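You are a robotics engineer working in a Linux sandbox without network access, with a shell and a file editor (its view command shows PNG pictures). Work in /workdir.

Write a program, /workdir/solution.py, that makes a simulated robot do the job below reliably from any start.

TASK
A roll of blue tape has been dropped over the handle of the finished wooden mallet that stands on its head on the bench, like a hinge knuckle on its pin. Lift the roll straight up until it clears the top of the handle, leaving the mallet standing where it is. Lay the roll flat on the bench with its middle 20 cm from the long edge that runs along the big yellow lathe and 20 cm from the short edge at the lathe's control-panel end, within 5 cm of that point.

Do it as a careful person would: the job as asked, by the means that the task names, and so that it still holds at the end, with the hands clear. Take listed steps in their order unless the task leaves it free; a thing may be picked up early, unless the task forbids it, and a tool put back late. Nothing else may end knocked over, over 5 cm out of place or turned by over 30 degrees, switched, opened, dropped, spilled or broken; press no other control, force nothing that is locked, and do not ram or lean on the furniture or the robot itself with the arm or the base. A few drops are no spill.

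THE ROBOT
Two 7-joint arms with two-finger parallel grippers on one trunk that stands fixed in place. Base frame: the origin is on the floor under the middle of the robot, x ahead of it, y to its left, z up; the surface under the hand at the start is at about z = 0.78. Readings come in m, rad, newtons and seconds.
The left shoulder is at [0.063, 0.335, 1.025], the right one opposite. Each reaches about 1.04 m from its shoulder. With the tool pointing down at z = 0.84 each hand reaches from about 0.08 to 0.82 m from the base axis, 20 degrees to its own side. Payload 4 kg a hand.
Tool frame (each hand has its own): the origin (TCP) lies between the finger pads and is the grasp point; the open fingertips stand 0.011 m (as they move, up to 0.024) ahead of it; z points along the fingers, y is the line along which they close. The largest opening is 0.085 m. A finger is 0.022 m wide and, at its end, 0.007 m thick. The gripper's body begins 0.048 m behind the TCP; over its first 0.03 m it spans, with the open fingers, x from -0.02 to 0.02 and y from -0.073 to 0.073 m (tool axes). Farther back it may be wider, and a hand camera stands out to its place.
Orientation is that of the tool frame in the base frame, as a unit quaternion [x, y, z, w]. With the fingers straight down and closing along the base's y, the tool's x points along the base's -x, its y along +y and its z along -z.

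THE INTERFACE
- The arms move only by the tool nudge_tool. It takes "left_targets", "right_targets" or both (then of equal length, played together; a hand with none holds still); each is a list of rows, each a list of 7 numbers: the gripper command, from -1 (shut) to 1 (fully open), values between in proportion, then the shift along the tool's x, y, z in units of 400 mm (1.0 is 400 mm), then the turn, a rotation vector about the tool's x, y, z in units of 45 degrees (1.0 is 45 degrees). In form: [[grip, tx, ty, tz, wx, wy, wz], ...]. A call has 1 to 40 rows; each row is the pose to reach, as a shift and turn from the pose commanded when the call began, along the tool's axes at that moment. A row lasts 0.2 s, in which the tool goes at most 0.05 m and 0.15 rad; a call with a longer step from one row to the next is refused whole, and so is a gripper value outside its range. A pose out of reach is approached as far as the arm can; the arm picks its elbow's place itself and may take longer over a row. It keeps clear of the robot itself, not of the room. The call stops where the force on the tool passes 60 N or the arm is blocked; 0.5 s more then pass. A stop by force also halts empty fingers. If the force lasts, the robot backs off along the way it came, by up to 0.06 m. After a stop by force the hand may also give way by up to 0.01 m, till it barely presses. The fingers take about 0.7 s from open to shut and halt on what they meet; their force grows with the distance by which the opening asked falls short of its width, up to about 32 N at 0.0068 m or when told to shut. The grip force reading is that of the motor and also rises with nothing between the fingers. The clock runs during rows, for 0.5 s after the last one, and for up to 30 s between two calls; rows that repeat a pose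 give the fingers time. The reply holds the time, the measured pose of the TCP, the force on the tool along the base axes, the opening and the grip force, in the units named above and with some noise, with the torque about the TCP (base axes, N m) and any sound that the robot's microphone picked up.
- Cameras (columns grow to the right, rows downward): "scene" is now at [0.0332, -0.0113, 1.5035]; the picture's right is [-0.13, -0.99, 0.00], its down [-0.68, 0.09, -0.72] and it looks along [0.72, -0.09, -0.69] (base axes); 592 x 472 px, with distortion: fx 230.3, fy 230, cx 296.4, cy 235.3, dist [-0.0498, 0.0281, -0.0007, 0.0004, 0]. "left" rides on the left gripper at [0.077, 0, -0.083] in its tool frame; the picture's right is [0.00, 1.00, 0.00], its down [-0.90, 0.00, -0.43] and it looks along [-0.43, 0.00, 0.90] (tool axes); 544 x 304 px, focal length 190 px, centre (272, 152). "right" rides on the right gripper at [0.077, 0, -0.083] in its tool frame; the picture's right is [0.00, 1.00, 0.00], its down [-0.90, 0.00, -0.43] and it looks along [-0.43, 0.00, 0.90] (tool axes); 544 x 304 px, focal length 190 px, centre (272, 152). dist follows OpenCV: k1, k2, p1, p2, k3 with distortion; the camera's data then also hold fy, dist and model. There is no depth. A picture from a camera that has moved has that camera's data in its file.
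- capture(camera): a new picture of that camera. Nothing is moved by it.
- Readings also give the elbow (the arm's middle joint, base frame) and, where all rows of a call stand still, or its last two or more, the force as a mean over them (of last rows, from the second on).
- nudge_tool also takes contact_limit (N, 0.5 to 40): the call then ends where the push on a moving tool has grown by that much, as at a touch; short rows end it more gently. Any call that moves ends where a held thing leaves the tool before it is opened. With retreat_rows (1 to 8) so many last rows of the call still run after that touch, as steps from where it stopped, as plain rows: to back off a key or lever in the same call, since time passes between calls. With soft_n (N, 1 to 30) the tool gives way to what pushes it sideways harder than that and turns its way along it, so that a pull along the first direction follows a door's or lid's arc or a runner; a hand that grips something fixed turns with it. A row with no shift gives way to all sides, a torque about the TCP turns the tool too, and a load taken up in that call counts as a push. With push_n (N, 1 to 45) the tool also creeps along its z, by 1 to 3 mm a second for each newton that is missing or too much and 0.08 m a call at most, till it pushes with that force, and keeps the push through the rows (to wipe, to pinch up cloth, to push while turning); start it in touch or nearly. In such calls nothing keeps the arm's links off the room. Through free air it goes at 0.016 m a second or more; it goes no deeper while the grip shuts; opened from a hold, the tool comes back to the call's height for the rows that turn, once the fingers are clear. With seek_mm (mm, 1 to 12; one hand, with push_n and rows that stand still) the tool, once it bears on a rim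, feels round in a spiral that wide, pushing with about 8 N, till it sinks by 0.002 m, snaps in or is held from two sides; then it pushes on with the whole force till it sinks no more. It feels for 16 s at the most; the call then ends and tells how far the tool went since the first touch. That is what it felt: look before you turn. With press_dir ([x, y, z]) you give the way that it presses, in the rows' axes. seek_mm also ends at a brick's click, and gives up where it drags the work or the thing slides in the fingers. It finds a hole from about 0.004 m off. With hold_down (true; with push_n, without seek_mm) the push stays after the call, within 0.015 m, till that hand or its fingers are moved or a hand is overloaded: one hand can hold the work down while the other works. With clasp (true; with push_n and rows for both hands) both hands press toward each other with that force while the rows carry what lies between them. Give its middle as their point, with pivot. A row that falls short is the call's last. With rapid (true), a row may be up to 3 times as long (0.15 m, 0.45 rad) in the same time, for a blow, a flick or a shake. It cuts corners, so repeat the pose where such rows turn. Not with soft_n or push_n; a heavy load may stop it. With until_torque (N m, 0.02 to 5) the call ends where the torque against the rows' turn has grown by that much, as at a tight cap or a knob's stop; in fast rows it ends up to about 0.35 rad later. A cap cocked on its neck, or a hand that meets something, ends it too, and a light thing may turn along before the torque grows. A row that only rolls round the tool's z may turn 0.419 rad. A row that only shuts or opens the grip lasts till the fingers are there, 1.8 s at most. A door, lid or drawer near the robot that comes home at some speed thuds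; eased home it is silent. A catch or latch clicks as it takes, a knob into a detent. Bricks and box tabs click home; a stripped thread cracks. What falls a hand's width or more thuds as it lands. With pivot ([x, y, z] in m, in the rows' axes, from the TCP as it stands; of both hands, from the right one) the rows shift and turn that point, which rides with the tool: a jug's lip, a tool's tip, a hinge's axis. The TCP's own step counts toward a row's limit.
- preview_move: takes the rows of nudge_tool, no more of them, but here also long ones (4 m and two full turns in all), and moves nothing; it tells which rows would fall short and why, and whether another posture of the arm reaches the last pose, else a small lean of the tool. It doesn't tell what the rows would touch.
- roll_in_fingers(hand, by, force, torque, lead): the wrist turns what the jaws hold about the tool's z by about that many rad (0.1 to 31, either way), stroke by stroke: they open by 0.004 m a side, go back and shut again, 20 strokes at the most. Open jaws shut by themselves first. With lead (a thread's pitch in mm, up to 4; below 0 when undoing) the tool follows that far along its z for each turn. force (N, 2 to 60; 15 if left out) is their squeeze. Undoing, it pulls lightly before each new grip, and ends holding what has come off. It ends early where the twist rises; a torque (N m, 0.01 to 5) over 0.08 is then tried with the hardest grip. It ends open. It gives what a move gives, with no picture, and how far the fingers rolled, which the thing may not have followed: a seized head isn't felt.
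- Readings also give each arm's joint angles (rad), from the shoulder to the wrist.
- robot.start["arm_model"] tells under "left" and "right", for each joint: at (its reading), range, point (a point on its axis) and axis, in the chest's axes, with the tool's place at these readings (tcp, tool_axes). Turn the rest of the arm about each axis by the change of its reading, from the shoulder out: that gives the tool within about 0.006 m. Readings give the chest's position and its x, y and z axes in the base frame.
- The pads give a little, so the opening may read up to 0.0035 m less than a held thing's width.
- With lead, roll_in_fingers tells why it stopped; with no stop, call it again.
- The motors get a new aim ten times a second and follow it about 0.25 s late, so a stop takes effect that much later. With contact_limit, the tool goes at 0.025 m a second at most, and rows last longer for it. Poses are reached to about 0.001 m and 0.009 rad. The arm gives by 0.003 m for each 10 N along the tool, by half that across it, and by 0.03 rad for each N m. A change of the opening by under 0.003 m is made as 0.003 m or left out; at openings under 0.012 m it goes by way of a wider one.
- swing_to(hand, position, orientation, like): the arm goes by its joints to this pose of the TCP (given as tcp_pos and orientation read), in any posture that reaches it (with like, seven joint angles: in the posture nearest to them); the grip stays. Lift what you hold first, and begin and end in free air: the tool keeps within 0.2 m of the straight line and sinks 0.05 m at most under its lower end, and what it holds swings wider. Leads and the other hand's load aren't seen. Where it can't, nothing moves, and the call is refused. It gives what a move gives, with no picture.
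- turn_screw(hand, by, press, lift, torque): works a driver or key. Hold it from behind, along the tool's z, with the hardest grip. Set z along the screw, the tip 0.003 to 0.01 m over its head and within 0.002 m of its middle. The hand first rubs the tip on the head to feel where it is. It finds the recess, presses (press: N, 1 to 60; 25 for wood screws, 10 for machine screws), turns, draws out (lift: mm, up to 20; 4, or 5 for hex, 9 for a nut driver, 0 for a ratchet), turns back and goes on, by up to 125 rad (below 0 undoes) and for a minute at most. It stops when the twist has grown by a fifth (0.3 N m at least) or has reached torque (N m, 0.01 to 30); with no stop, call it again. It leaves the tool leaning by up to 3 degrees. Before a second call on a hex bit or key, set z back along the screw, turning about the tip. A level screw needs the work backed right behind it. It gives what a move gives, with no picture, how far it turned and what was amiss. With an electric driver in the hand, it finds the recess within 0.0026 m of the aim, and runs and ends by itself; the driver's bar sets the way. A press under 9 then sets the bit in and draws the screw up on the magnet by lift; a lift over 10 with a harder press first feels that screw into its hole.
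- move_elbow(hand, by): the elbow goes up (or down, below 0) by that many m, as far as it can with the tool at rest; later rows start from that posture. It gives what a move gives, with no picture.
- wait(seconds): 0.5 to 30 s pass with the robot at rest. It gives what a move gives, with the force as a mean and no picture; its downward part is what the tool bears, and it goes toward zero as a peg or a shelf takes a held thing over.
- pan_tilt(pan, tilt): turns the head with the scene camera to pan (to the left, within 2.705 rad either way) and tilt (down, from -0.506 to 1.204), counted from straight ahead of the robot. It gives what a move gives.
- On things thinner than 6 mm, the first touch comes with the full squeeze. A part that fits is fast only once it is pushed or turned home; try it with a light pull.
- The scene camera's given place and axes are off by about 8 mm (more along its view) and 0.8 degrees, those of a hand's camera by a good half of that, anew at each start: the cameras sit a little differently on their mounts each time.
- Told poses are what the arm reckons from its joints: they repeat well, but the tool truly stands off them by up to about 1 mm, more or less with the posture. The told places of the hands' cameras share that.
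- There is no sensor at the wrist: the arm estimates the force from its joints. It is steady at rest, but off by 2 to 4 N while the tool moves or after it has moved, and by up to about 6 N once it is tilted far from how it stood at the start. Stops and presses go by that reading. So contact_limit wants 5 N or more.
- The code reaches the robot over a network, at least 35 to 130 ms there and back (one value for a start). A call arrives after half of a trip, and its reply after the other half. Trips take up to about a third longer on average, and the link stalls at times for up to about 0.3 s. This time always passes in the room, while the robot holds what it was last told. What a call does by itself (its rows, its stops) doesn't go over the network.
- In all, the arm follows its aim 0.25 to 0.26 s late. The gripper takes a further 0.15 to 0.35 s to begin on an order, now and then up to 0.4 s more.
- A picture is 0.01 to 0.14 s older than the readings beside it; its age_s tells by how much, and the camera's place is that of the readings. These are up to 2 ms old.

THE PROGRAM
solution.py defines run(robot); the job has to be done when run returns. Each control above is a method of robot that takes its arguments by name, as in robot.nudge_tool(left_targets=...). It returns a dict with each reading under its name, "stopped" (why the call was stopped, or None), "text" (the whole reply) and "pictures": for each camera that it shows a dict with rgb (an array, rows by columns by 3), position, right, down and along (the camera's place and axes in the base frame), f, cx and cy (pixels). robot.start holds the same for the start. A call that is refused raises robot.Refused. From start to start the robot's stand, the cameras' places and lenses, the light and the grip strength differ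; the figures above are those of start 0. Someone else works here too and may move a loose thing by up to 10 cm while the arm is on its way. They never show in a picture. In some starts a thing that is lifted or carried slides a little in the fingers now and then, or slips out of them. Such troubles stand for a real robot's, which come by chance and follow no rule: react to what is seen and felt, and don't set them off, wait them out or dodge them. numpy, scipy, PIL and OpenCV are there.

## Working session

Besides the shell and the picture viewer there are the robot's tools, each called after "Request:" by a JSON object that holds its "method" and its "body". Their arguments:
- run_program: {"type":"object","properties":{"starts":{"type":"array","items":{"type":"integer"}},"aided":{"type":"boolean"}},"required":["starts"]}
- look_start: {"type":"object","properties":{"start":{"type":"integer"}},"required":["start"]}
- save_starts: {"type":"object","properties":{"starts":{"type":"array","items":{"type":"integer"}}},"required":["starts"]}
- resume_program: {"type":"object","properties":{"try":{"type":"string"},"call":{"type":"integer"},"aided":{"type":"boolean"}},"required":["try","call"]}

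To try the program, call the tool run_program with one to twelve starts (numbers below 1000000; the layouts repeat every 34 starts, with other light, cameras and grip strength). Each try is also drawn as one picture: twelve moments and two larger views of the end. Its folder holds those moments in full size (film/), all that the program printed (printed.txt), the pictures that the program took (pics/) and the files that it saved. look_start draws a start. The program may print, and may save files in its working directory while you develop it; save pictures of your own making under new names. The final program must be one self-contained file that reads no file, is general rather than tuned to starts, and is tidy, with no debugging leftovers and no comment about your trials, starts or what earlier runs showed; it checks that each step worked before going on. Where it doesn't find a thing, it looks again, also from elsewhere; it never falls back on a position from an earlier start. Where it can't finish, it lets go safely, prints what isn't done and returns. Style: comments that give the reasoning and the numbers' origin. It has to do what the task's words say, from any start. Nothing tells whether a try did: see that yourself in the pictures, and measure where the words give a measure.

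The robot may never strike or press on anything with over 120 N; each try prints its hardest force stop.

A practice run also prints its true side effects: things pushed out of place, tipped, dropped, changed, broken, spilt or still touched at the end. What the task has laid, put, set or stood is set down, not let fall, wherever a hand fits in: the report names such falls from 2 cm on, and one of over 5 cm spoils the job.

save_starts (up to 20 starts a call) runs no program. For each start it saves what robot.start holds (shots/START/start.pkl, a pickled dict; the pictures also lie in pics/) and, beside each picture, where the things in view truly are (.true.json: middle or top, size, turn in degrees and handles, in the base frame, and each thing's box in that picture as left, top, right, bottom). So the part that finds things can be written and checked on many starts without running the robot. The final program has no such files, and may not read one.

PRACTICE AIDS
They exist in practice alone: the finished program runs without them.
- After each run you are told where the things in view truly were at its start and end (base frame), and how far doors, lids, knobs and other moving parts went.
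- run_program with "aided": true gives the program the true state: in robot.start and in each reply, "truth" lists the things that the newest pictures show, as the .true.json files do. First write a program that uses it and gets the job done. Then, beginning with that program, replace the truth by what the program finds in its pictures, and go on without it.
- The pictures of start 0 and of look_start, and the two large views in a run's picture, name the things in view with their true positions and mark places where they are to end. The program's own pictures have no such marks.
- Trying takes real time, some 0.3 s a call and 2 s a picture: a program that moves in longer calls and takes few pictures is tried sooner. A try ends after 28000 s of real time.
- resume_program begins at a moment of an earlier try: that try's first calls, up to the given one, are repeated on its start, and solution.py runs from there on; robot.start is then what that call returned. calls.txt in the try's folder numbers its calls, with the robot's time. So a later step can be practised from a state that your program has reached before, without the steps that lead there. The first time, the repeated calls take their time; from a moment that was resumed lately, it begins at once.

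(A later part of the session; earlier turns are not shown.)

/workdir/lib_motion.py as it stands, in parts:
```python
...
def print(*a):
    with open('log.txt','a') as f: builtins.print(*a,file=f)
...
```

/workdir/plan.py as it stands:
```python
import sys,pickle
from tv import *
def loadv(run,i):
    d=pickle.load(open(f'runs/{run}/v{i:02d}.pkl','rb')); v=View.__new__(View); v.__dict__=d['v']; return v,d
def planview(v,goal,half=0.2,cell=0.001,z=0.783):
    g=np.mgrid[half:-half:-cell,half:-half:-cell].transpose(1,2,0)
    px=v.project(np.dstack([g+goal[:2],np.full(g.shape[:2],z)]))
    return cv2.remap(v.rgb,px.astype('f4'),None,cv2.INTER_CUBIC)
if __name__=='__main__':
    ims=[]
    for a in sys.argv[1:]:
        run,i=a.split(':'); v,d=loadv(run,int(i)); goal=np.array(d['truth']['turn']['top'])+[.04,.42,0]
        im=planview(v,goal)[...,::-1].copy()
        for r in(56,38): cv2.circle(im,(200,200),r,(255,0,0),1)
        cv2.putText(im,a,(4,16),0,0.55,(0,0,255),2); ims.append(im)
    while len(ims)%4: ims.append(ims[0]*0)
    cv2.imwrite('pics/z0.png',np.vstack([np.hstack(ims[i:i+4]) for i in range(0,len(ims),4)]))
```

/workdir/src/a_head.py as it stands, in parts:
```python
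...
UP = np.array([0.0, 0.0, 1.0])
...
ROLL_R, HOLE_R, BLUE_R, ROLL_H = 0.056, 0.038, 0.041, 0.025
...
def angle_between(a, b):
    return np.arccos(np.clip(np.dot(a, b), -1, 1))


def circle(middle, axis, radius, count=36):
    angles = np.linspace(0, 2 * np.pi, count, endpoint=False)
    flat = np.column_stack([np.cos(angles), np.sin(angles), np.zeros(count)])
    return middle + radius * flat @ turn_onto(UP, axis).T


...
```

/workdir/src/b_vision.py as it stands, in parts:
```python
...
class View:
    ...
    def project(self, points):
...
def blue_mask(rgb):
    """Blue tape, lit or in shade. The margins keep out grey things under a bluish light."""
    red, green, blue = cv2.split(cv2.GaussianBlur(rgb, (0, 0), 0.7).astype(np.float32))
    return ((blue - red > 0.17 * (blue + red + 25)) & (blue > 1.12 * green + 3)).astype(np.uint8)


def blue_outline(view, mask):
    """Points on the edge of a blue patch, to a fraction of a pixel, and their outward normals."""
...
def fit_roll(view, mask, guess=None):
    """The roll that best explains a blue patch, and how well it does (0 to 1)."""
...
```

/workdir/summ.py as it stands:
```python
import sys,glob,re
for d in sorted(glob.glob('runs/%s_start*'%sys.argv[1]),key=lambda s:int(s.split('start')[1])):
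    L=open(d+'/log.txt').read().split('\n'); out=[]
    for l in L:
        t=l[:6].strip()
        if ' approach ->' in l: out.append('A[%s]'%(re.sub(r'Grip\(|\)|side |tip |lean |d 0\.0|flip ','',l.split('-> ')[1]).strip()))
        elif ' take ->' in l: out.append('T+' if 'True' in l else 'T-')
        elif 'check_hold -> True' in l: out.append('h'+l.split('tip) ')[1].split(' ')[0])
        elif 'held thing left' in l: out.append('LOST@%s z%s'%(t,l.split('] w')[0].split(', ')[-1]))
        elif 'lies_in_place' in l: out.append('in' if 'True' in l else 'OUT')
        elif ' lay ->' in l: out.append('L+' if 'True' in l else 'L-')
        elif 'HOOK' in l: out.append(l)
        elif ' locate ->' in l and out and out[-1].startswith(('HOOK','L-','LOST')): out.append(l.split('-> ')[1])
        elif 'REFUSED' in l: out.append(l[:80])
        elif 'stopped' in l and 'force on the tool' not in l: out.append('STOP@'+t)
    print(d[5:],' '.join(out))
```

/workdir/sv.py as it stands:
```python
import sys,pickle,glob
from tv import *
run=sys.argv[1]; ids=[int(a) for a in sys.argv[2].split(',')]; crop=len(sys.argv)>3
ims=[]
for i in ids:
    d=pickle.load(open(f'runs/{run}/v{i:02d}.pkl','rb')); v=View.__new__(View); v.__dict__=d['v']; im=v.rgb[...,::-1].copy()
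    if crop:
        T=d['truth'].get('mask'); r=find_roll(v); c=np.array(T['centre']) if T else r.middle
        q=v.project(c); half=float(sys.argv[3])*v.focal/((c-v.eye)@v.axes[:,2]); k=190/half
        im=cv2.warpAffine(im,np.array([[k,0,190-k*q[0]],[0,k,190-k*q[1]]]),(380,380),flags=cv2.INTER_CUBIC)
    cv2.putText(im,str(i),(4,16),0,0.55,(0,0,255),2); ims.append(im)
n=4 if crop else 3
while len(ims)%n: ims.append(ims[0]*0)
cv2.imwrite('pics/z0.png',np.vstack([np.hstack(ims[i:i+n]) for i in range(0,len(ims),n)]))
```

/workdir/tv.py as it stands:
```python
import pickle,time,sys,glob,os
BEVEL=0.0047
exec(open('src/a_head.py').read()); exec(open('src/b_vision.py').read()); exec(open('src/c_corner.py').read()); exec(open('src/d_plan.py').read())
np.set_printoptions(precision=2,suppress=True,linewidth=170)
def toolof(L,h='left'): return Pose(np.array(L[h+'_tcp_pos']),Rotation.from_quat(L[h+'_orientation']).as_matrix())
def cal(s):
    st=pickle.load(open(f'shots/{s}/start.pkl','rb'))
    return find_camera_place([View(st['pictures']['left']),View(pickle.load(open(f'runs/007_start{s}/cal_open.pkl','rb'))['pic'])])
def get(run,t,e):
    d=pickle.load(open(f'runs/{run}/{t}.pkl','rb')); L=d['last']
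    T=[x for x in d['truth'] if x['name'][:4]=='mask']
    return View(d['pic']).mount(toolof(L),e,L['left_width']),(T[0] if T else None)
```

Request:
{"method": "run_program", "body": {"starts": [24,25,26,27,28,29,30,31,32,33], "aided": true}}

```text
start 24: the program ran to its end; ended at 82 s after 52 calls; force stops 0; side effects: none; picture: runs/015_start24/film.png
truly, at the start (base frame, m): masking tape middle [0.53, -0.02, 0.91], turned -90.0 degrees; turning bench top [0.71, -0.395, 0.78], turned -90.0 degrees; finished carving mallet middle [0.53, -0.02, 0.92], turned -90.0 degrees
truly, at the end (base frame, m): masking tape middle [0.746, 0.03, 0.792], turned -88.0 degrees; turning bench top [0.71, -0.395, 0.78], turned -90.0 degrees; finished carving mallet middle [0.532, -0.019, 0.92], turned -89.0 degrees; tool rest lock lever middle [0.984, -0.05, 0.981], turned to 0.0 degrees (shut 0.0, open 90.0); tool rest middle [1.056, -0.047, 1.098], turned to 0.0 degrees (shut -25.0, open 25.0); tool rest post middle [1.043, -0.05, 0.993], slid to -0.0 (shut -0.024, open 0.025); stop button middle [1.034, 0.282, 1.085], slid to -0.0 (shut 0.0, open 0.004); banjo lock lever middle [0.973, -0.14, 0.895], turned to -0.0 degrees (shut 0.0, open 50.0); coarse sanding block middle [0.53, -0.49, 0.795], turned -94.0 degrees
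truly, parts that move: tool rest lock lever turns from 0 (shut) to 90 (open) degrees: 0 at the start, 0 to 0 on the way, 0 at the end; tool rest turns from -25 (shut) to 25 (open) degrees: 0 at the start, 0 to 0 on the way, 0 at the end; tool rest post slides from -24 (shut) to 25 (open) mm: -0 at the start, -0 to -0 on the way, -0 at the end; direction knob turns from -30 (shut) to 30 (open) degrees: -30 at the start, -30 to -30 on the way, -30 at the end; banjo lock lever turns from 0 (shut) to 50 (open) degrees: -0 at the start, -0 to -0 on the way, -0 at the end; stop button slides from 0 (shut) to 4 (open) mm: -0 at the start, -0 to -0 on the way, -0 at the end; start button slides from 0 (shut) to 4 (open) mm: -0 at the start, -0 to -0 on the way, -0 at the end; caliper leg turns from 0 (shut) to 45 (open) degrees: 0 at the start, 0 to 0 on the way, 0 at the end
The roll has slipped from the fingers; looking for it.
The roll lies flat at its place.

start 25: the program ran to its end; ended at 76 s after 49 calls; force stops 0; side effects: none; picture: runs/015_start25/film.png
truly, at the start (base frame, m): masking tape middle [0.58, -0.02, 0.91], turned -90.0 degrees; turning bench top [0.76, -0.395, 0.78], turned -90.0 degrees; finished carving mallet middle [0.58, -0.02, 0.92], turned -90.0 degrees
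truly, at the end (base frame, m): masking tape middle [0.793, 0.036, 0.792], turned -72.0 degrees; turning bench top [0.76, -0.395, 0.78], turned -90.0 degrees; finished carving mallet middle [0.58, -0.021, 0.92], turned -90.0 degrees; tool rest lock lever middle [1.034, -0.05, 0.981], turned to 0.0 degrees (shut 0.0, open 90.0); tool rest middle [1.106, -0.047, 1.098], turned to 0.0 degrees (shut -25.0, open 25.0); tool rest post middle [1.093, -0.05, 0.993], slid to -0.0 (shut -0.024, open 0.025); stop button middle [1.084, 0.282, 1.085], slid to -0.0 (shut 0.0, open 0.004); banjo lock lever middle [1.023, -0.14, 0.895], turned to -0.0 degrees (shut 0.0, open 50.0)
truly, parts that move: tool rest lock lever turns from 0 (shut) to 90 (open) degrees: 0 at the start, 0 to 0 on the way, 0 at the end; tool rest turns from -25 (shut) to 25 (open) degrees: 0 at the start, 0 to 0 on the way, 0 at the end; tool rest post slides from -24 (shut) to 25 (open) mm: -0 at the start, -0 to -0 on the way, -0 at the end; direction knob turns from -30 (shut) to 30 (open) degrees: -30 at the start, -30 to -30 on the way, -30 at the end; stop button slides from 0 (shut) to 4 (open) mm: -0 at the start, -0 to -0 on the way, -0 at the end; banjo lock lever turns from 0 (shut) to 50 (open) degrees: -0 at the start, -0 to -0 on the way, -0 at the end; caliper leg turns from 0 (shut) to 45 (open) degrees: 0 at the start, 0 to 0 on the way, 0 at the end; left bench drawer slides from 0 (shut) to 340 (open) mm: 0 at the start, 0 to 0 on the way, 0 at the end
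The roll has slipped from the fingers; looking for it.
The roll lies flat at its place.

start 26: the program ran to its end; ended at 79 s after 49 calls; force stops 0; side effects: none; picture: runs/015_start26/film.png
truly, at the start (base frame, m): masking tape middle [0.53, -0.02, 0.91], turned -90.0 degrees; turning bench top [0.71, -0.395, 0.78], turned -90.0 degrees; finished carving mallet middle [0.53, -0.02, 0.92], turned -90.0 degrees
truly, at the end (base frame, m): masking tape middle [0.744, 0.032, 0.792], turned -48.0 degrees; turning bench top [0.71, -0.395, 0.78], turned -90.0 degrees; finished carving mallet middle [0.533, -0.024, 0.92], turned -87.0 degrees; tool rest lock lever middle [0.984, -0.05, 0.981], turned to 0.0 degrees (shut 0.0, open 90.0); tool rest middle [1.056, -0.047, 1.098], turned to 0.0 degrees (shut -25.0, open 25.0); tool rest post middle [1.043, -0.05, 0.993], slid to -0.0 (shut -0.024, open 0.025); direction knob middle [1.018, 0.292, 1.187], turned to -30.0 degrees (shut -30.0, open 30.0); stop button middle [1.034, 0.282, 1.085], slid to -0.0 (shut 0.0, open 0.004); banjo lock lever middle [0.973, -0.14, 0.895], turned to -0.0 degrees (shut 0.0, open 50.0); coarse sanding block middle [0.53, -0.49, 0.795], turned -94.0 degrees
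truly, parts that move: tool rest lock lever turns from 0 (shut) to 90 (open) degrees: 0 at the start, 0 to 0 on the way, 0 at the end; tool rest turns from -25 (shut) to 25 (open) degrees: 0 at the start, 0 to 0 on the way, 0 at the end; tool rest post slides from -24 (shut) to 25 (open) mm: -0 at the start, -0 to -0 on the way, -0 at the end; direction knob turns from -30 (shut) to 30 (open) degrees: -30 at the start, -30 to -30 on the way, -30 at the end; stop button slides from 0 (shut) to 4 (open) mm: -0 at the start, -0 to -0 on the way, -0 at the end; banjo lock lever turns from 0 (shut) to 50 (open) degrees: -0 at the start, -0 to -0 on the way, -0 at the end; start button slides from 0 (shut) to 4 (open) mm: -0 at the start, -0 to -0 on the way, -0 at the end; caliper leg turns from 0 (shut) to 45 (open) degrees: 0 at the start, 0 to 0 on the way, 0 at the end
The roll has slipped from the fingers; looking for it.
The roll lies flat at its place.

start 27: the program ran to its end; ended at 86 s after 72 calls; force stops 0; side effects: none; picture: runs/015_start27/film.png
truly, at the start (base frame, m): masking tape middle [0.58, -0.02, 0.91], turned -90.0 degrees; turning bench top [0.76, -0.395, 0.78], turned -90.0 degrees; finished carving mallet middle [0.58, -0.02, 0.92], turned -90.0 degrees
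truly, at the end (base frame, m): masking tape middle [0.803, 0.028, 0.793], turned -45.0 degrees; turning bench top [0.76, -0.395, 0.78], turned -90.0 degrees; finished carving mallet middle [0.579, -0.02, 0.92], turned -91.0 degrees; tool rest lock lever middle [1.034, -0.05, 0.981], turned to 0.0 degrees (shut 0.0, open 90.0); tool rest middle [1.106, -0.047, 1.098], turned to -0.0 degrees (shut -25.0, open 25.0); tool rest post middle [1.093, -0.05, 0.993], slid to -0.0 (shut -0.024, open 0.025); stop button middle [1.084, 0.282, 1.085], slid to -0.0 (shut 0.0, open 0.004); banjo lock lever middle [1.023, -0.14, 0.895], turned to -0.0 degrees (shut 0.0, open 50.0)
truly, parts that move: tool rest lock lever turns from 0 (shut) to 90 (open) degrees: 0 at the start, 0 to 0 on the way, 0 at the end; tool rest turns from -25 (shut) to 25 (open) degrees: 0 at the start, 0 to 0 on the way, -0 at the end; tool rest post slides from -24 (shut) to 25 (open) mm: -0 at the start, -0 to -0 on the way, -0 at the end; direction knob turns from -30 (shut) to 30 (open) degrees: -30 at the start, -30 to -30 on the way, -30 at the end; stop button slides from 0 (shut) to 4 (open) mm: -0 at the start, -0 to -0 on the way, -0 at the end; banjo lock lever turns from 0 (shut) to 50 (open) degrees: -0 at the start, -0 to -0 on the way, -0 at the end; start button slides from 0 (shut) to 4 (open) mm: -0 at the start, -0 to -0 on the way, -0 at the end; caliper leg turns from 0 (shut) to 45 (open) degrees: 0 at the start, 0 to 0 on the way, 0 at the end
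The roll has slipped from the fingers; looking for it.
The roll lies flat at its place.

start 28: the program ran to its end; ended at 87 s after 53 calls; force stops 0; side effects: none; picture: runs/015_start28/film.png
truly, at the start (base frame, m): masking tape middle [0.58, -0.02, 0.91], turned -90.0 degrees; turning bench top [0.76, -0.395, 0.78], turned -90.0 degrees; finished carving mallet middle [0.58, -0.02, 0.92], turned -90.0 degrees
truly, at the end (base frame, m): masking tape middle [0.792, 0.032, 0.792], turned -36.0 degrees; turning bench top [0.76, -0.395, 0.78], turned -90.0 degrees; finished carving mallet middle [0.582, -0.025, 0.92], turned -85.0 degrees; tool rest lock lever middle [1.034, -0.05, 0.981], turned to 0.0 degrees (shut 0.0, open 90.0); tool rest middle [1.106, -0.047, 1.098], turned to 0.0 degrees (shut -25.0, open 25.0); tool rest post middle [1.093, -0.05, 0.993], slid to -0.0 (shut -0.024, open 0.025); stop button middle [1.084, 0.282, 1.085], slid to -0.0 (shut 0.0, open 0.004); banjo lock lever middle [1.023, -0.14, 0.895], turned to -0.0 degrees (shut 0.0, open 50.0)
truly, parts that move: tool rest lock lever turns from 0 (shut) to 90 (open) degrees: 0 at the start, 0 to 0 on the way, 0 at the end; tool rest turns from -25 (shut) to 25 (open) degrees: 0 at the start, 0 to 0 on the way, 0 at the end; tool rest post slides from -24 (shut) to 25 (open) mm: -0 at the start, -0 to -0 on the way, -0 at the end; banjo lock lever turns from 0 (shut) to 50 (open) degrees: -0 at the start, -0 to -0 on the way, -0 at the end; caliper leg turns from 0 (shut) to 45 (open) degrees: 0 at the start, 0 to 0 on the way, 0 at the end; left bench drawer slides from 0 (shut) to 340 (open) mm: 0 at the start, 0 to 0 on the way, 0 at the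 end; tool rest banjo slides from -30 (shut) to 70 (open) mm: -0 at the start, -0 to -0 on the way, -0 at the end; stop button slides from 0 (shut) to 4 (open) mm: -0 at the start, -0 to -0 on the way, -0 at the end
The roll has slipped from the fingers; looking for it.
The roll lies flat at its place.

start 29: the program ran to its end; ended at 83 s after 50 calls; force stops 0; side effects: none; picture: runs/015_start29/film.png
truly, at the start (base frame, m): masking tape middle [0.58, -0.02, 0.91], turned -90.0 degrees; turning bench top [0.76, -0.395, 0.78], turned -90.0 degrees; finished carving mallet middle [0.58, -0.02, 0.92], turned -90.0 degrees
truly, at the end (base frame, m): masking tape middle [0.797, 0.034, 0.792], turned -80.0 degrees; turning bench top [0.76, -0.395, 0.78], turned -90.0 degrees; finished carving mallet middle [0.58, -0.02, 0.92], turned -90.0 degrees; tool rest lock lever middle [1.034, -0.05, 0.981], turned to 0.0 degrees (shut 0.0, open 90.0); tool rest middle [1.106, -0.047, 1.098], turned to 0.0 degrees (shut -25.0, open 25.0); tool rest post middle [1.093, -0.05, 0.993], slid to -0.0 (shut -0.024, open 0.025); direction knob middle [1.068, 0.292, 1.187], turned to -30.0 degrees (shut -30.0, open 30.0); stop button middle [1.084, 0.282, 1.085], slid to -0.0 (shut 0.0, open 0.004); banjo lock lever middle [1.023, -0.14, 0.895], turned to -0.0 degrees (shut 0.0, open 50.0); start button middle [1.084, 0.335, 1.085], slid to -0.0 (shut 0.0, open 0.004)
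truly, parts that move: tool rest lock lever turns from 0 (shut) to 90 (open) degrees: 0 at the start, 0 to 0 on the way, 0 at the end; tool rest turns from -25 (shut) to 25 (open) degrees: 0 at the start, 0 to 0 on the way, 0 at the end; tool rest post slides from -24 (shut) to 25 (open) mm: -0 at the start, -0 to -0 on the way, -0 at the end; direction knob turns from -30 (shut) to 30 (open) degrees: -30 at the start, -30 to -30 on the way, -30 at the end; stop button slides from 0 (shut) to 4 (open) mm: -0 at the start, -0 to -0 on the way, -0 at the end; banjo lock lever turns from 0 (shut) to 50 (open) degrees: -0 at the start, -0 to -0 on the way, -0 at the end; start button slides from 0 (shut) to 4 (open) mm: -0 at the start, -0 to -0 on the way, -0 at the end; caliper leg turns from 0 (shut) to 45 (open) degrees: 0 at the start, 0 to 0 on the way, 0 at the end
The roll has slipped from the fingers; looking for it.
The roll lies flat at its place.

start 30: the program ran to its end; ended at 70 s after 51 calls; force stops 0; side effects: none; picture: runs/015_start30/film.png
truly, at the start (base frame, m): masking tape middle [0.58, -0.02, 0.91], turned -90.0 degrees; turning bench top [0.76, -0.395, 0.78], turned -90.0 degrees; finished carving mallet middle [0.58, -0.02, 0.92], turned -90.0 degrees
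truly, at the end (base frame, m): masking tape middle [0.798, 0.025, 0.793], turned -48.0 degrees; turning bench top [0.76, -0.395, 0.78], turned -90.0 degrees; finished carving mallet middle [0.58, -0.02, 0.92], turned -90.0 degrees; tool rest lock lever middle [1.034, -0.05, 0.981], turned to 0.0 degrees (shut 0.0, open 90.0); tool rest middle [1.106, -0.047, 1.098], turned to 0.0 degrees (shut -25.0, open 25.0); tool rest post middle [1.093, -0.05, 0.993], slid to -0.0 (shut -0.024, open 0.025); direction knob middle [1.068, 0.292, 1.187], turned to -30.0 degrees (shut -30.0, open 30.0); banjo lock lever middle [1.023, -0.14, 0.895], turned to -0.0 degrees (shut 0.0, open 50.0); stop button middle [1.084, 0.282, 1.085], slid to -0.0 (shut 0.0, open 0.004)
truly, parts that move: tool rest lock lever turns from 0 (shut) to 90 (open) degrees: 0 at the start, 0 to 0 on the way, 0 at the end; tool rest turns from -25 (shut) to 25 (open) degrees: 0 at the start, 0 to 0 on the way, 0 at the end; tool rest post slides from -24 (shut) to 25 (open) mm: -0 at the start, -0 to -0 on the way, -0 at the end; banjo lock lever turns from 0 (shut) to 50 (open) degrees: -0 at the start, -0 to -0 on the way, -0 at the end; belt cover hand nut turns from 0 (shut) to 360 (open) degrees: 0 at the start, 0 to 0 on the way, 0 at the end; caliper leg turns from 0 (shut) to 45 (open) degrees: 0 at the start, 0 to 0 on the way, 0 at the end; left bench drawer slides from 0 (shut) to 340 (open) mm: 0 at the start, 0 to 0 on the way, 0 at the end; tool rest banjo slides from -30 (shut) to 70 (open) mm: -0 at the start, -0 to -0 on the way, -0 at the end
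The roll has slipped from the fingers; looking for it.
The roll lies flat at its place.

start 31: the program ran to its end; ended at 71 s after 51 calls; force stops 0; side effects: none; picture: runs/015_start31/film.png
truly, at the start (base frame, m): masking tape middle [0.58, -0.02, 0.91], turned -90.0 degrees; turning bench top [0.76, -0.395, 0.78], turned -90.0 degrees; finished carving mallet middle [0.58, -0.02, 0.92], turned -90.0 degrees
truly, at the end (base frame, m): masking tape middle [0.795, 0.03, 0.792], turned -125.0 degrees; turning bench top [0.76, -0.395, 0.78], turned -90.0 degrees; finished carving mallet middle [0.58, -0.02, 0.92], turned -90.0 degrees; tool rest lock lever middle [1.034, -0.05, 0.981], turned to 0.0 degrees (shut 0.0, open 90.0); tool rest middle [1.106, -0.047, 1.098], turned to 0.0 degrees (shut -25.0, open 25.0); tool rest post middle [1.093, -0.05, 0.993], slid to -0.0 (shut -0.024, open 0.025); stop button middle [1.084, 0.282, 1.085], slid to -0.0 (shut 0.0, open 0.004); banjo lock lever middle [1.023, -0.14, 0.895], turned to -0.0 degrees (shut 0.0, open 50.0)
truly, parts that move: tool rest lock lever turns from 0 (shut) to 90 (open) degrees: 0 at the start, 0 to 0 on the way, 0 at the end; tool rest turns from -25 (shut) to 25 (open) degrees: 0 at the start, 0 to 0 on the way, 0 at the end; tool rest post slides from -24 (shut) to 25 (open) mm: -0 at the start, -0 to -0 on the way, -0 at the end; direction knob turns from -30 (shut) to 30 (open) degrees: -30 at the start, -30 to -30 on the way, -30 at the end; banjo lock lever turns from 0 (shut) to 50 (open) degrees: -0 at the start, -0 to -0 on the way, -0 at the end; stop button slides from 0 (shut) to 4 (open) mm: -0 at the start, -0 to -0 on the way, -0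 at the end; caliper leg turns from 0 (shut) to 45 (open) degrees: 0 at the start, 0 to 0 on the way, 0 at the end; left bench drawer slides from 0 (shut) to 340 (open) mm: 0 at the start, 0 to 0 on the way, 0 at the end
The roll has slipped from the fingers; looking for it.
The roll lies flat at its place.

start 32: the program ran to its end; ended at 96 s after 63 calls; force stops 0; side effects: none; picture: runs/015_start32/film.png
truly, at the start (base frame, m): masking tape middle [0.58, -0.02, 0.91], turned -90.0 degrees; turning bench top [0.76, -0.395, 0.78], turned -90.0 degrees; finished carving mallet middle [0.58, -0.02, 0.92], turned -90.0 degrees
truly, at the end (base frame, m): masking tape middle [0.796, 0.035, 0.793], turned -82.0 degrees; turning bench top [0.76, -0.395, 0.78], turned -90.0 degrees; finished carving mallet middle [0.582, -0.021, 0.92], turned -89.0 degrees; tool rest lock lever middle [1.034, -0.05, 0.981], turned to 0.0 degrees (shut 0.0, open 90.0); tool rest middle [1.106, -0.047, 1.098], turned to 0.0 degrees (shut -25.0, open 25.0); tool rest post middle [1.093, -0.05, 0.993], slid to -0.0 (shut -0.024, open 0.025); stop button middle [1.084, 0.282, 1.085], slid to -0.0 (shut 0.0, open 0.004); banjo lock lever middle [1.023, -0.14, 0.895], turned to -0.0 degrees (shut 0.0, open 50.0)
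truly, parts that move: tool rest lock lever turns from 0 (shut) to 90 (open) degrees: 0 at the start, 0 to 0 on the way, 0 at the end; tool rest turns from -25 (shut) to 25 (open) degrees: 0 at the start, 0 to 0 on the way, 0 at the end; tool rest post slides from -24 (shut) to 25 (open) mm: -0 at the start, -0 to -0 on the way, -0 at the end; direction knob turns from -30 (shut) to 30 (open) degrees: -30 at the start, -30 to -30 on the way, -30 at the end; stop button slides from 0 (shut) to 4 (open) mm: -0 at the start, -0 to -0 on the way, -0 at the end; banjo lock lever turns from 0 (shut) to 50 (open) degrees: -0 at the start, -0 to -0 on the way, -0 at the end; caliper leg turns from 0 (shut) to 45 (open) degrees: 0 at the start, 0 to 0 on the way, 0 at the end; left bench drawer slides from 0 (shut) to 340 (open) mm: 0 at the start, 0 to 0 on the way, 0 at the end
The roll has slipped from the fingers; looking for it.
The roll lies flat at its place.

start 33: the program ran to its end; ended at 87 s after 69 calls; force stops 0; side effects: none; picture: runs/015_start33/film.png
truly, at the start (base frame, m): masking tape middle [0.58, -0.02, 0.91], turned -90.0 degrees; turning bench top [0.76, -0.395, 0.78], turned -90.0 degrees; finished carving mallet middle [0.58, -0.02, 0.92], turned -90.0 degrees
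truly, at the end (base frame, m): masking tape middle [0.803, 0.032, 0.792], turned -33.0 degrees; turning bench top [0.76, -0.395, 0.78], turned -90.0 degrees; finished carving mallet middle [0.58, -0.02, 0.92], turned -90.0 degrees; tool rest lock lever middle [1.034, -0.05, 0.981], turned to 0.0 degrees (shut 0.0, open 90.0); tool rest middle [1.106, -0.047, 1.098], turned to 0.0 degrees (shut -25.0, open 25.0); tool rest post middle [1.093, -0.05, 0.993], slid to -0.0 (shut -0.024, open 0.025); direction knob middle [1.068, 0.292, 1.187], turned to -30.0 degrees (shut -30.0, open 30.0); stop button middle [1.084, 0.282, 1.085], slid to -0.0 (shut 0.0, open 0.004); banjo lock lever middle [1.023, -0.14, 0.895], turned to -0.0 degrees (shut 0.0, open 50.0); start button middle [1.084, 0.335, 1.085], slid to -0.0 (shut 0.0, open 0.004)
truly, parts that move: tool rest lock lever turns from 0 (shut) to 90 (open) degrees: 0 at the start, 0 to 0 on the way, 0 at the end; tool rest turns from -25 (shut) to 25 (open) degrees: 0 at the start, 0 to 0 on the way, 0 at the end; tool rest post slides from -24 (shut) to 25 (open) mm: -0 at the start, -0 to -0 on the way, -0 at the end; direction knob turns from -30 (shut) to 30 (open) degrees: -30 at the start, -30 to -30 on the way, -30 at the end; banjo lock lever turns from 0 (shut) to 50 (open) degrees: -0 at the start, -0 to -0 on the way, -0 at the end; stop button slides from 0 (shut) to 4 (open) mm: -0 at the start, -0 to -0 on the way, -0 at the end; caliper leg turns from 0 (shut) to 45 (open) degrees: 0 at the start, 0 to 0 on the way, 0 at the end; left bench drawer slides from 0 (shut) to 340 (open) mm: 0 at the start, 0 to 0 on the way, 0 at the end
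The roll has slipped from the fingers; looking for it.
The roll has slipped from the fingers; looking for it.
The roll lies flat at its place.
```

```bash
cd /workdir; python summ.py 015
```

```text
015_start24 A[-140 22 -20 15 0] T+ HOOK drop Roll([ 0.53   -0.0135  0.909 ] tilt 8.7)  A[80 8 20 15 0] T- A[-160 0 -20 12 0] T+ h8.7 h7.9 h8.0 h7.8 h8.2 L+ in in in
015_start25 A[-140 22 -20 15 0] T+ HOOK drop Roll([ 0.5817 -0.0028  0.9056] tilt 24.5)  A[123 0 20 12 0] T+ h9.6 h9.7 h9.7 h9.7 h10.2 L+ in in in
015_start26 A[-140 22 -20 15 0] T+ h10.9 HOOK drop Roll([ 0.5366 -0.0047  0.9037] tilt 25.3)  A[160 0 -20 12 1] T+ h9.0 h9.2 h8.9 h9.1 h9.1 L+ in in in
015_start27 A[-140 22 -20 15 0] T+ h11.0 HOOK drop Roll([0.6806 0.0252 0.7914] tilt 0.0)  A[80 0 20 22 0] T+ h16.8 h16.7 h17.0 h16.9 h16.8 L+ in OUT A[-120 0 -35 22 0] T+ h15.3 h15.2 h15.5 h15.4 h15.3 L+ in in in
015_start28 A[-140 22 -20 15 0] T+ h12.0 HOOK unreachable HOOK drop Roll([ 0.5836 -0.0035  0.9067] tilt 0.0)  A[-140 22 -20 15 0] T- A[179 0 -20 15 1] T+ h10.9 h11.2 h11.0 h11.0 h11.0 L+ in in in
015_start29 A[-140 22 -20 15 0] T+ h12.5 HOOK unreachable HOOK drop Roll([ 0.5807 -0.0028  0.9057] tilt 25.6)  A[-162 8 -20 15 1] T+ h12.3 h12.0 h10.7 h10.8 h11.0 L+ in in in
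015_start30 A[-140 22 -20 15 0] T+ h10.3 HOOK drop Roll([ 0.4476 -0.0026  0.7914] tilt 0.0)  A[-140 0 -20 22 0] T+ h18.9 h18.7 h18.8 h18.9 h18.7 L+ in in in
015_start31 A[-140 22 -20 15 0] T+ h5.1 h5.0 HOOK drop Roll([0.5982 0.1016 0.7914] tilt 0.0)  A[-120 0 -20 22 0] T+ h18.6 h18.8 h18.9 h18.9 h18.8 L+ in in in
015_start32 A[-140 22 -20 15 0] T+ h12.1 HOOK unreachable HOOK drop Roll([ 0.5869 -0.0042  0.9028] tilt 24.4)  A[102 0 20 12 0] T- A[141 0 20 15 0] T- A[142 8 20 15 0] T+ h15.5 h15.5 h15.5 h15.5 h15.5 h10.7 h10.7 L+ in in in
015_start33 A[-140 22 -20 15 0] T+ h12.1 HOOK drop Roll([ 0.6264 -0.1601  0.797 ] tilt 0.0)  A[-140 0 -20 22 0] T+ h18.5 h18.6 h18.5 h18.5 h18.5 h18.5 h18.5 h18.5 h18.5 h18.5 LOST@58.5 z0.856 L- Roll([ 0.8038 -0.0572  0.7922] tilt 0.0)  A[60 0 35 22 0] T+ h14.8 h15.0 h15.2 h15.1 h15.1 L+ in in in
```

```bash
cd /workdir; for s in 33 32; do cut -c1-190 runs/015_start$s/log.txt | sed -n '/HOOK drop/,$p' | sed 's/mallet.*//' | grep -v "check_hold" | head -36; echo; done
```

```text
HOOK drop
  37.6       move left 1 [0.5926, -0.1872, 0.9672] w 0.0344 F [-2.2, -0.7, -1.9] j [ 0.7  0.9 -0.   0.6 -0.   1.3  0.1] 
  37.6     find_roll #8 Roll([ 0.6264 -0.1601  0.797 ] tilt 3.6) err [1.4 0.9 1. ] true tilt 4 
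  37.6 locate -> Roll([ 0.6264 -0.1601  0.797 ] tilt 0.0) 
  39.3       move left 2 [0.5868, -0.1851, 0.8851] w 0.0344 F [-1.2, -0.7, -0.1] j [ 0.7  0.9 -0.   1.  -0.   0.9  0.1] 
  39.3 approach -> Grip(side -140 tip 0 lean -20 d 0.022 flip 0) 
  39.3     find_roll #9 Roll([ 0.6258 -0.1606  0.7971] tilt 3.9) err [0.8 0.4 1.1] true tilt 4 
  40.6       move left 3 [0.5848, -0.185, 0.8434] w 0.0344 F [0.3, -0.6, 1.1] j [ 0.8  0.9 -0.   1.1 -0.   0.7  0.1] 
  40.6     find_roll #10 Roll([ 0.6253 -0.1606  0.7966] tilt 4.0) err [0.3 0.4 0.6] true tilt 4 
  43.0       move left 8 [0.586, -0.1852, 0.812] w 0.0344 F [-0.8, -1.5, -1.4] j [ 0.8  1.  -0.   1.2 -0.   0.6  0.1] 
  44.7       move left 3 [0.5859, -0.1852, 0.8119] w 0.0195 F [-1.4, -1.0, -1.1] j [ 0.8  1.  -0.   1.2 -0.   0.6  0.1] 
  44.7 take -> True 
  46.1       move left 4 [0.5853, -0.1854, 0.8576] w 0.0195 F [0.1, -0.2, -2.3] j [ 0.8  0.9 -0.   1.1 -0.   0.7  0.1] 
  46.1     find_roll #11 Roll([ 0.6234 -0.1587  0.8431] tilt 5.0) err [-0.6  0.3  1.1] true tilt 5 
  46.1 lift_from_bench -> True 
  46.1     find_roll #12 Roll([ 0.6234 -0.1587  0.8431] tilt 5.0) err [-0.6  0.3  1.1] true tilt 5 
  46.1     find_roll #13 Roll([ 0.6234 -0.1587  0.8431] tilt 5.0) err [-0.6  0.3  1.1] true tilt 5 
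  46.1     find_roll #14 Roll([ 0.6235 -0.1587  0.8431] tilt 5.0) err [-0.5  0.3  1.1] true tilt 5 
  46.1     find_roll #15 Roll([ 0.6235 -0.1588  0.8431] tilt 5.0) err [-0.5  0.2  1.1] true tilt 5 
  46.1     find_roll #16 Roll([ 0.6235 -0.1588  0.8431] tilt 5.1) err [-0.5  0.2  1.1] true tilt 5 
  46.1     find_roll #17 Roll([ 0.6235 -0.1588  0.8431] tilt 5.0) err [-0.5  0.2  1.1] true tilt 5 
  46.1     find_roll #18 Roll([ 0.6235 -0.1588  0.8431] tilt 5.0) err [-0.5  0.2  1.1] true tilt 5 
  46.1     find_roll #19 Roll([ 0.6235 -0.1588  0.8431] tilt 5.1) err [-0.5  0.2  1.1] true tilt 5 
  46.1     find_roll #20 Roll([ 0.6235 -0.1588  0.8431] tilt 5.1) err [-0.5  0.2  1.1] true tilt 5 
  58.5       move left 8 [0.8008, -0.0025, 0.856] w 0.0 F [-0.9, -0.2, 0.3] j [ 0.4  1.2  0.   0.4 -0.1  1.1  0.3] stopped in row 8 (left hand): the held thing left the tool; 
          short by [-0.0096 -0.0163  0.0009] 0.005
  58.5 lay -> False 
  59.9       move left 1 [0.8008, -0.0027, 0.8559] w 0.0341 F [-1.4, -1.3, 0.2] j [ 0.4  1.2  0.   0.4 -0.1  1.1  0.3] 
  59.9     find_roll #21 Roll([ 0.8038 -0.0572  0.7922] tilt 0.5) err [ 0.8 -0.2  0.2] true tilt 0 
  59.9 locate -> Roll([ 0.8038 -0.0572  0.7922] tilt 0.0) 
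  61.6       move left 4 [0.8179, -0.0119, 0.8803] w 0.0341 F [-1.8, 0.0, -1.0] j [ 0.4  1.  -0.   0.9 -0.1  0.6  0.2] 
  61.6 approach -> Grip(side 60 tip 0 lean 35 d 0.022 flip 0) 
  61.6     find_roll #22 Roll([ 0.8041 -0.0572  0.7921] tilt 0.5) err [ 1.1 -0.2  0.1] true tilt 0 
  63.0       move left 3 [0.8184, -0.0131, 0.8397] w 0.0341 F [-1.2, 0.9, 0.1] j [ 0.4  1.1 -0.   0.9 -0.1  0.5  0.2] 
  63.0     find_roll #23 Roll([ 0.8039 -0.0575  0.7921] tilt 0.4) err [ 0.9 -0.5  0.1] true tilt 0 
  65.2       move left 8 [0.8185, -0.0124, 0.8077] w 0.0341 F [-1.0, -0.4, -1.1] j [ 0.4  1.1 -0.   0.9 -0.1  0.5  0.2] 

HOOK drop
  36.0       move left 1 [0.5304, -0.0418, 1.128] w 0.0348 F [0.7, -1.2, 0.0] j [0.9 0.4 0.1 1.2 0.3 1.1 0.1] 
  36.0     find_roll #9 Roll([ 0.5869 -0.0042  0.9028] tilt 24.4) err [ 0.9  1.8 -4.2] true tilt 27 
  36.0 locate -> Roll([ 0.5869 -0.0042  0.9028] tilt 24.4) 
  42.1       move left 16 [0.5852, 0.0715, 0.9697] w 0.0266 F [0.9, 0.3, -1.1] j [ 0.5  0.5  0.2  1.5 -0.5  0.9 -0.3] 
  42.1 approach -> Grip(side 102 tip 0 lean 20 d 0.012 flip 0) 
  42.1     find_roll #10 Roll([ 0.584  -0.0089  0.9072] tilt 35.9) err [-2.  -2.9  0.2] true tilt 27 
  42.1 take -> False 
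  42.1     find_roll #11 Roll([ 0.5843 -0.0092  0.9075] tilt 34.9) err [-1.7 -3.2  0.5] true tilt 27 
  42.1 locate -> Roll([ 0.5843 -0.0092  0.9075] tilt 34.9) 
  46.7       move left 8 [0.5699, 0.0601, 0.9799] w 0.0266 F [2.4, 0.2, -1.3] j [ 0.5  0.7  0.4  1.1 -0.5  1.4 -1. ] 
  46.7 approach -> Grip(side 141 tip 0 lean 20 d 0.015 flip 0) 
  46.7     find_roll #12 Roll([ 0.5847 -0.0097  0.9068] tilt 30.5) err [-1.3 -3.7 -0.2] true tilt 27 
  46.7 take -> False 
  46.7     find_roll #13 Roll([ 0.5847 -0.0095  0.9068] tilt 30.5) err [-1.3 -3.5 -0.2] true tilt 27 
  46.7 locate -> Roll([ 0.5847 -0.0095  0.9068] tilt 30.5) 
  50.1       move left 3 [0.5523, 0.062, 0.9758] w 0.0296 F [1.8, -1.0, -1.2] j [ 0.6  0.5  0.4  1.5 -0.5  1.  -1. ] 
  50.1 approach -> Grip(side 142 tip 8 lean 20 d 0.015 flip 0) 
  50.1     find_roll #14 Roll([ 0.5854 -0.0102  0.9069] tilt 30.7) err [-0.6 -4.2 -0.1] true tilt 27 
  52.7       move left 3 [0.5457, 0.0388, 0.9399] w 0.0296 F [1.6, 1.3, -0.4] j [ 0.7  0.5  0.4  1.6 -0.6  0.8 -1. ] 
  52.7     find_roll #15 Roll([ 0.5862 -0.0098  0.9071] tilt 30.1) err [ 0.2 -3.8  0.1] true tilt 27 
  54.6       move left 1 [0.5481, 0.0398, 0.9414] w 0.0296 F [0.6, 0.1, -1.0] j [ 0.7  0.5  0.4  1.6 -0.6  0.9 -1. ] 
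  54.6     find_roll #16 Roll([ 0.5862 -0.01    0.9068] tilt 29.7) err [ 0.2 -4.  -0.2] true tilt 27 
  57.6       move left 6 [0.5467, 0.0262, 0.9226] w 0.0296 F [0.1, 3.3, 3.0] j [ 0.7  0.6  0.4  1.6 -0.6  0.8 -1. ] 
  58.7       move left 1 [0.5465, 0.0253, 0.9223] w 0.0229 F [1.8, 1.6, 3.3] j [ 0.7  0.6  0.4  1.6 -0.6  0.8 -1. ] 
  59.9       move left 3 [0.544, 0.0258, 0.9197] w 0.017 F [0.8, -0.6, -1.0] j [ 0.7  0.6  0.4  1.6 -0.6  0.8 -1. ] 
  59.9 take -> True 
  63.0       move left 13 [0.5266, -0.0087, 1.1286] w 0.0166 F [0.7, 0.2, -1.7] j [ 1.4  0.5  0.9  1.2 -0.1  1.2 -1.7] 
  63.0     find_roll #17 Roll([ 0.5726 -0.0307  1.1276] tilt 26.0) err [ 0.6 -1.7 -0.4] true tilt 27 
  63.0 lift_off -> True 
  66.5       move left 10 [0.8023, 0.0947, 0.8605] w 0.0163 F [0.9, -0.7, -0.9] j [ 0.4  1.2  0.5  0.4 -0.5  1.3 -1.1] 
  66.5     find_roll #18 None  
  69.1       move left 3 [0.8025, 0.0948, 0.8291] w 0.0163 F [2.4, -0.3, -1.2] j [ 0.4  1.2  0.5  0.5 -0.5  1.3 -1.1] 
  70.7       move left 5 [0.8024, 0.0941, 0.8201] w 0.0163 F [0.4, 0.4, -0.2] j [ 0.4  1.2  0.5  0.5 -0.5  1.2 -1.1] stopped in row 5 (left hand): the force on the tool changed 
          short by [ 0.     -0.0002  0.009 ] 0.001
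  70.7     find_roll #19 None  
```

```bash
cd /workdir; python sv.py 015_start32 10,12,16,17,18,19; cut -c1-150 runs/015_start32/log.txt | sed -n '/#19/,$p' | sed 's/mallet.*//; s/j \[.*\]//' | head -20
```

```text
  70.7     find_roll #19 None  
  70.7 check_hold -> True low 5.1 depth(mid tip) 15.5 mm, misalign -0.7 deg, w 0.0163
  73.3       move left 3 [0.8025, 0.0943, 0.8201] w 0.0163 F [0.3, 0.0, 0.3]  stopped in row 3 (left hand): the 
          short by [ 0.0001 -0.0001  0.009 ] 0.001
  73.3     find_roll #20 None  
  73.3 check_hold -> True low 5.1 depth(mid tip) 15.5 mm, misalign -0.7 deg, w 0.0163
  76.3       move left 3 [0.8021, 0.0944, 0.8201] w 0.0163 F [-0.3, 0.5, -0.2]  stopped in row 3 (left hand): th
          short by [-0.0003  0.      0.009 ] 0.001
  76.3     find_roll #21 None  
  76.3 check_hold -> True low 5.1 depth(mid tip) 15.5 mm, misalign -0.7 deg, w 0.0163
  80.0       move left 10 [0.7537, 0.0627, 0.8203] w 0.0163 F [1.9, -0.3, -0.2]  
  80.0     find_roll #22 Roll([0.794  0.0316 0.8033] tilt 11.4) err [-0.  -2.4 -0.7] true tilt 12 
  80.0 check_hold -> True low -0.0 depth(mid tip) 10.7 mm, misalign 0.6 deg, w 0.0163
  82.2       move left 2 [0.7563, 0.0638, 0.8195] w 0.0163 F [0.1, -0.2, 5.3]  
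  82.2     find_roll #23 None  
  82.2 check_hold -> True low -0.0 depth(mid tip) 10.7 mm, misalign 0.6 deg, w 0.0163
  84.6       move left 1 [0.7563, 0.0635, 0.8197] w 0.034 F [1.0, -0.2, -0.1]  
  86.4       move left 6 [0.756, 0.0649, 0.8903] w 0.034 F [0.7, 0.0, -0.4]  
  86.4 lay -> True 
  86.4     find_roll #24 Roll([0.7945 0.0324 0.7909] tilt 3.9) err [-1.5 -2.6 -2.1] true tilt 0 
```

View /workdir/pics/z0.png

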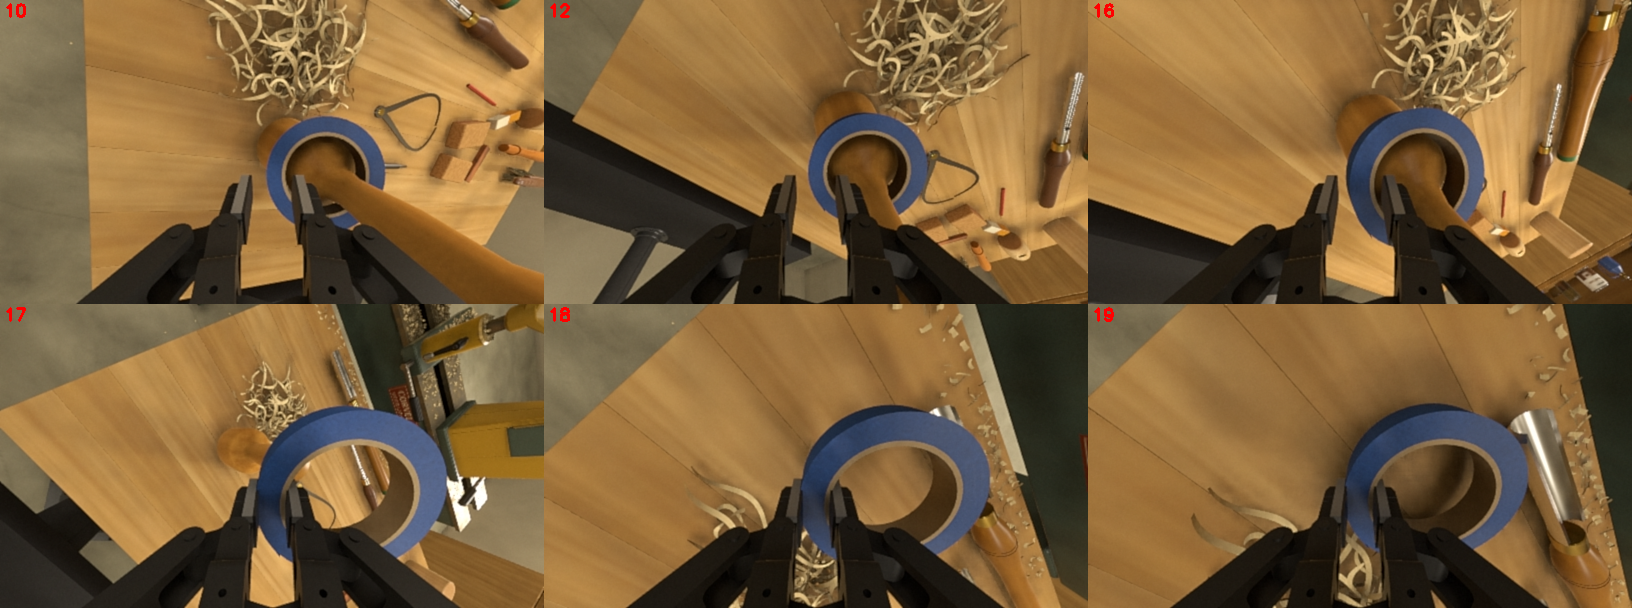

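```bash
cd /workdir; grep camera_place runs/015_start32/log.txt; cat > t14.py <<'E'
from plan import *
ims=[]
for a in sys.argv[1:]:
    run,i=a.split(':'); v,d=loadv(run,int(i)); T=d['truth']['mask']
    mask=blue_mask(v.rgb); mask[cv2.erode(v.hidden,np.ones((7,7),np.uint8))>0]=0
    r,q=fit_roll(v,mask); print(a,T['centre'],T['tilt'],r and (r.middle*1e3,np.degrees(angle_between(r.axis,UP))),q)
    im=cv2.resize(v.rgb[...,::-1],None,fx=2,fy=2,interpolation=cv2.INTER_CUBIC)
    px,n=blue_outline(v,mask)
    for p in px: cv2.circle(im,tuple(np.round(p*2+0.5).astype(int).tolist()),1,(0,255,0),-1)
    if r:
        for rad,h in((ROLL_R,1),(ROLL_R,-1),(BLUE_R,1)):
            for p in v.project(circle(r.middle+r.axis*h*ROLL_H/2,r.axis,rad,90)): cv2.circle(im,tuple(np.round(p*2+0.5).astype(int).tolist()),1,(0,0,255),-1)
    ims.append(im[150:,420:960])
cv2.imwrite('pics/z0.png',np.hstack(ims))
E
python t14.py 015_start32:17 015_start32:18 015_start32:19
```

```text
  15.8     find_camera_place #2 (array([ 0.0754,  0.    , -0.0818]), np.float64(0.4456595778465271))  0.64s
015_start32:17 [0.572, -0.029, 1.128] 27 (array([ 572.57,  -30.74, 1127.55]), np.float64(25.97269031932521)) 0.856341176037361
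015_start32:18 [0.842, 0.066, 0.849] 12 (array([841.62,  63.8 , 848.28]), np.float64(11.593040765193441)) 0.3916088317159095
015_start32:19 [0.843, 0.066, 0.804] 12 (array([842.55,  62.93, 803.18]), np.float64(11.456470123629419)) 0.37902170554009124
```

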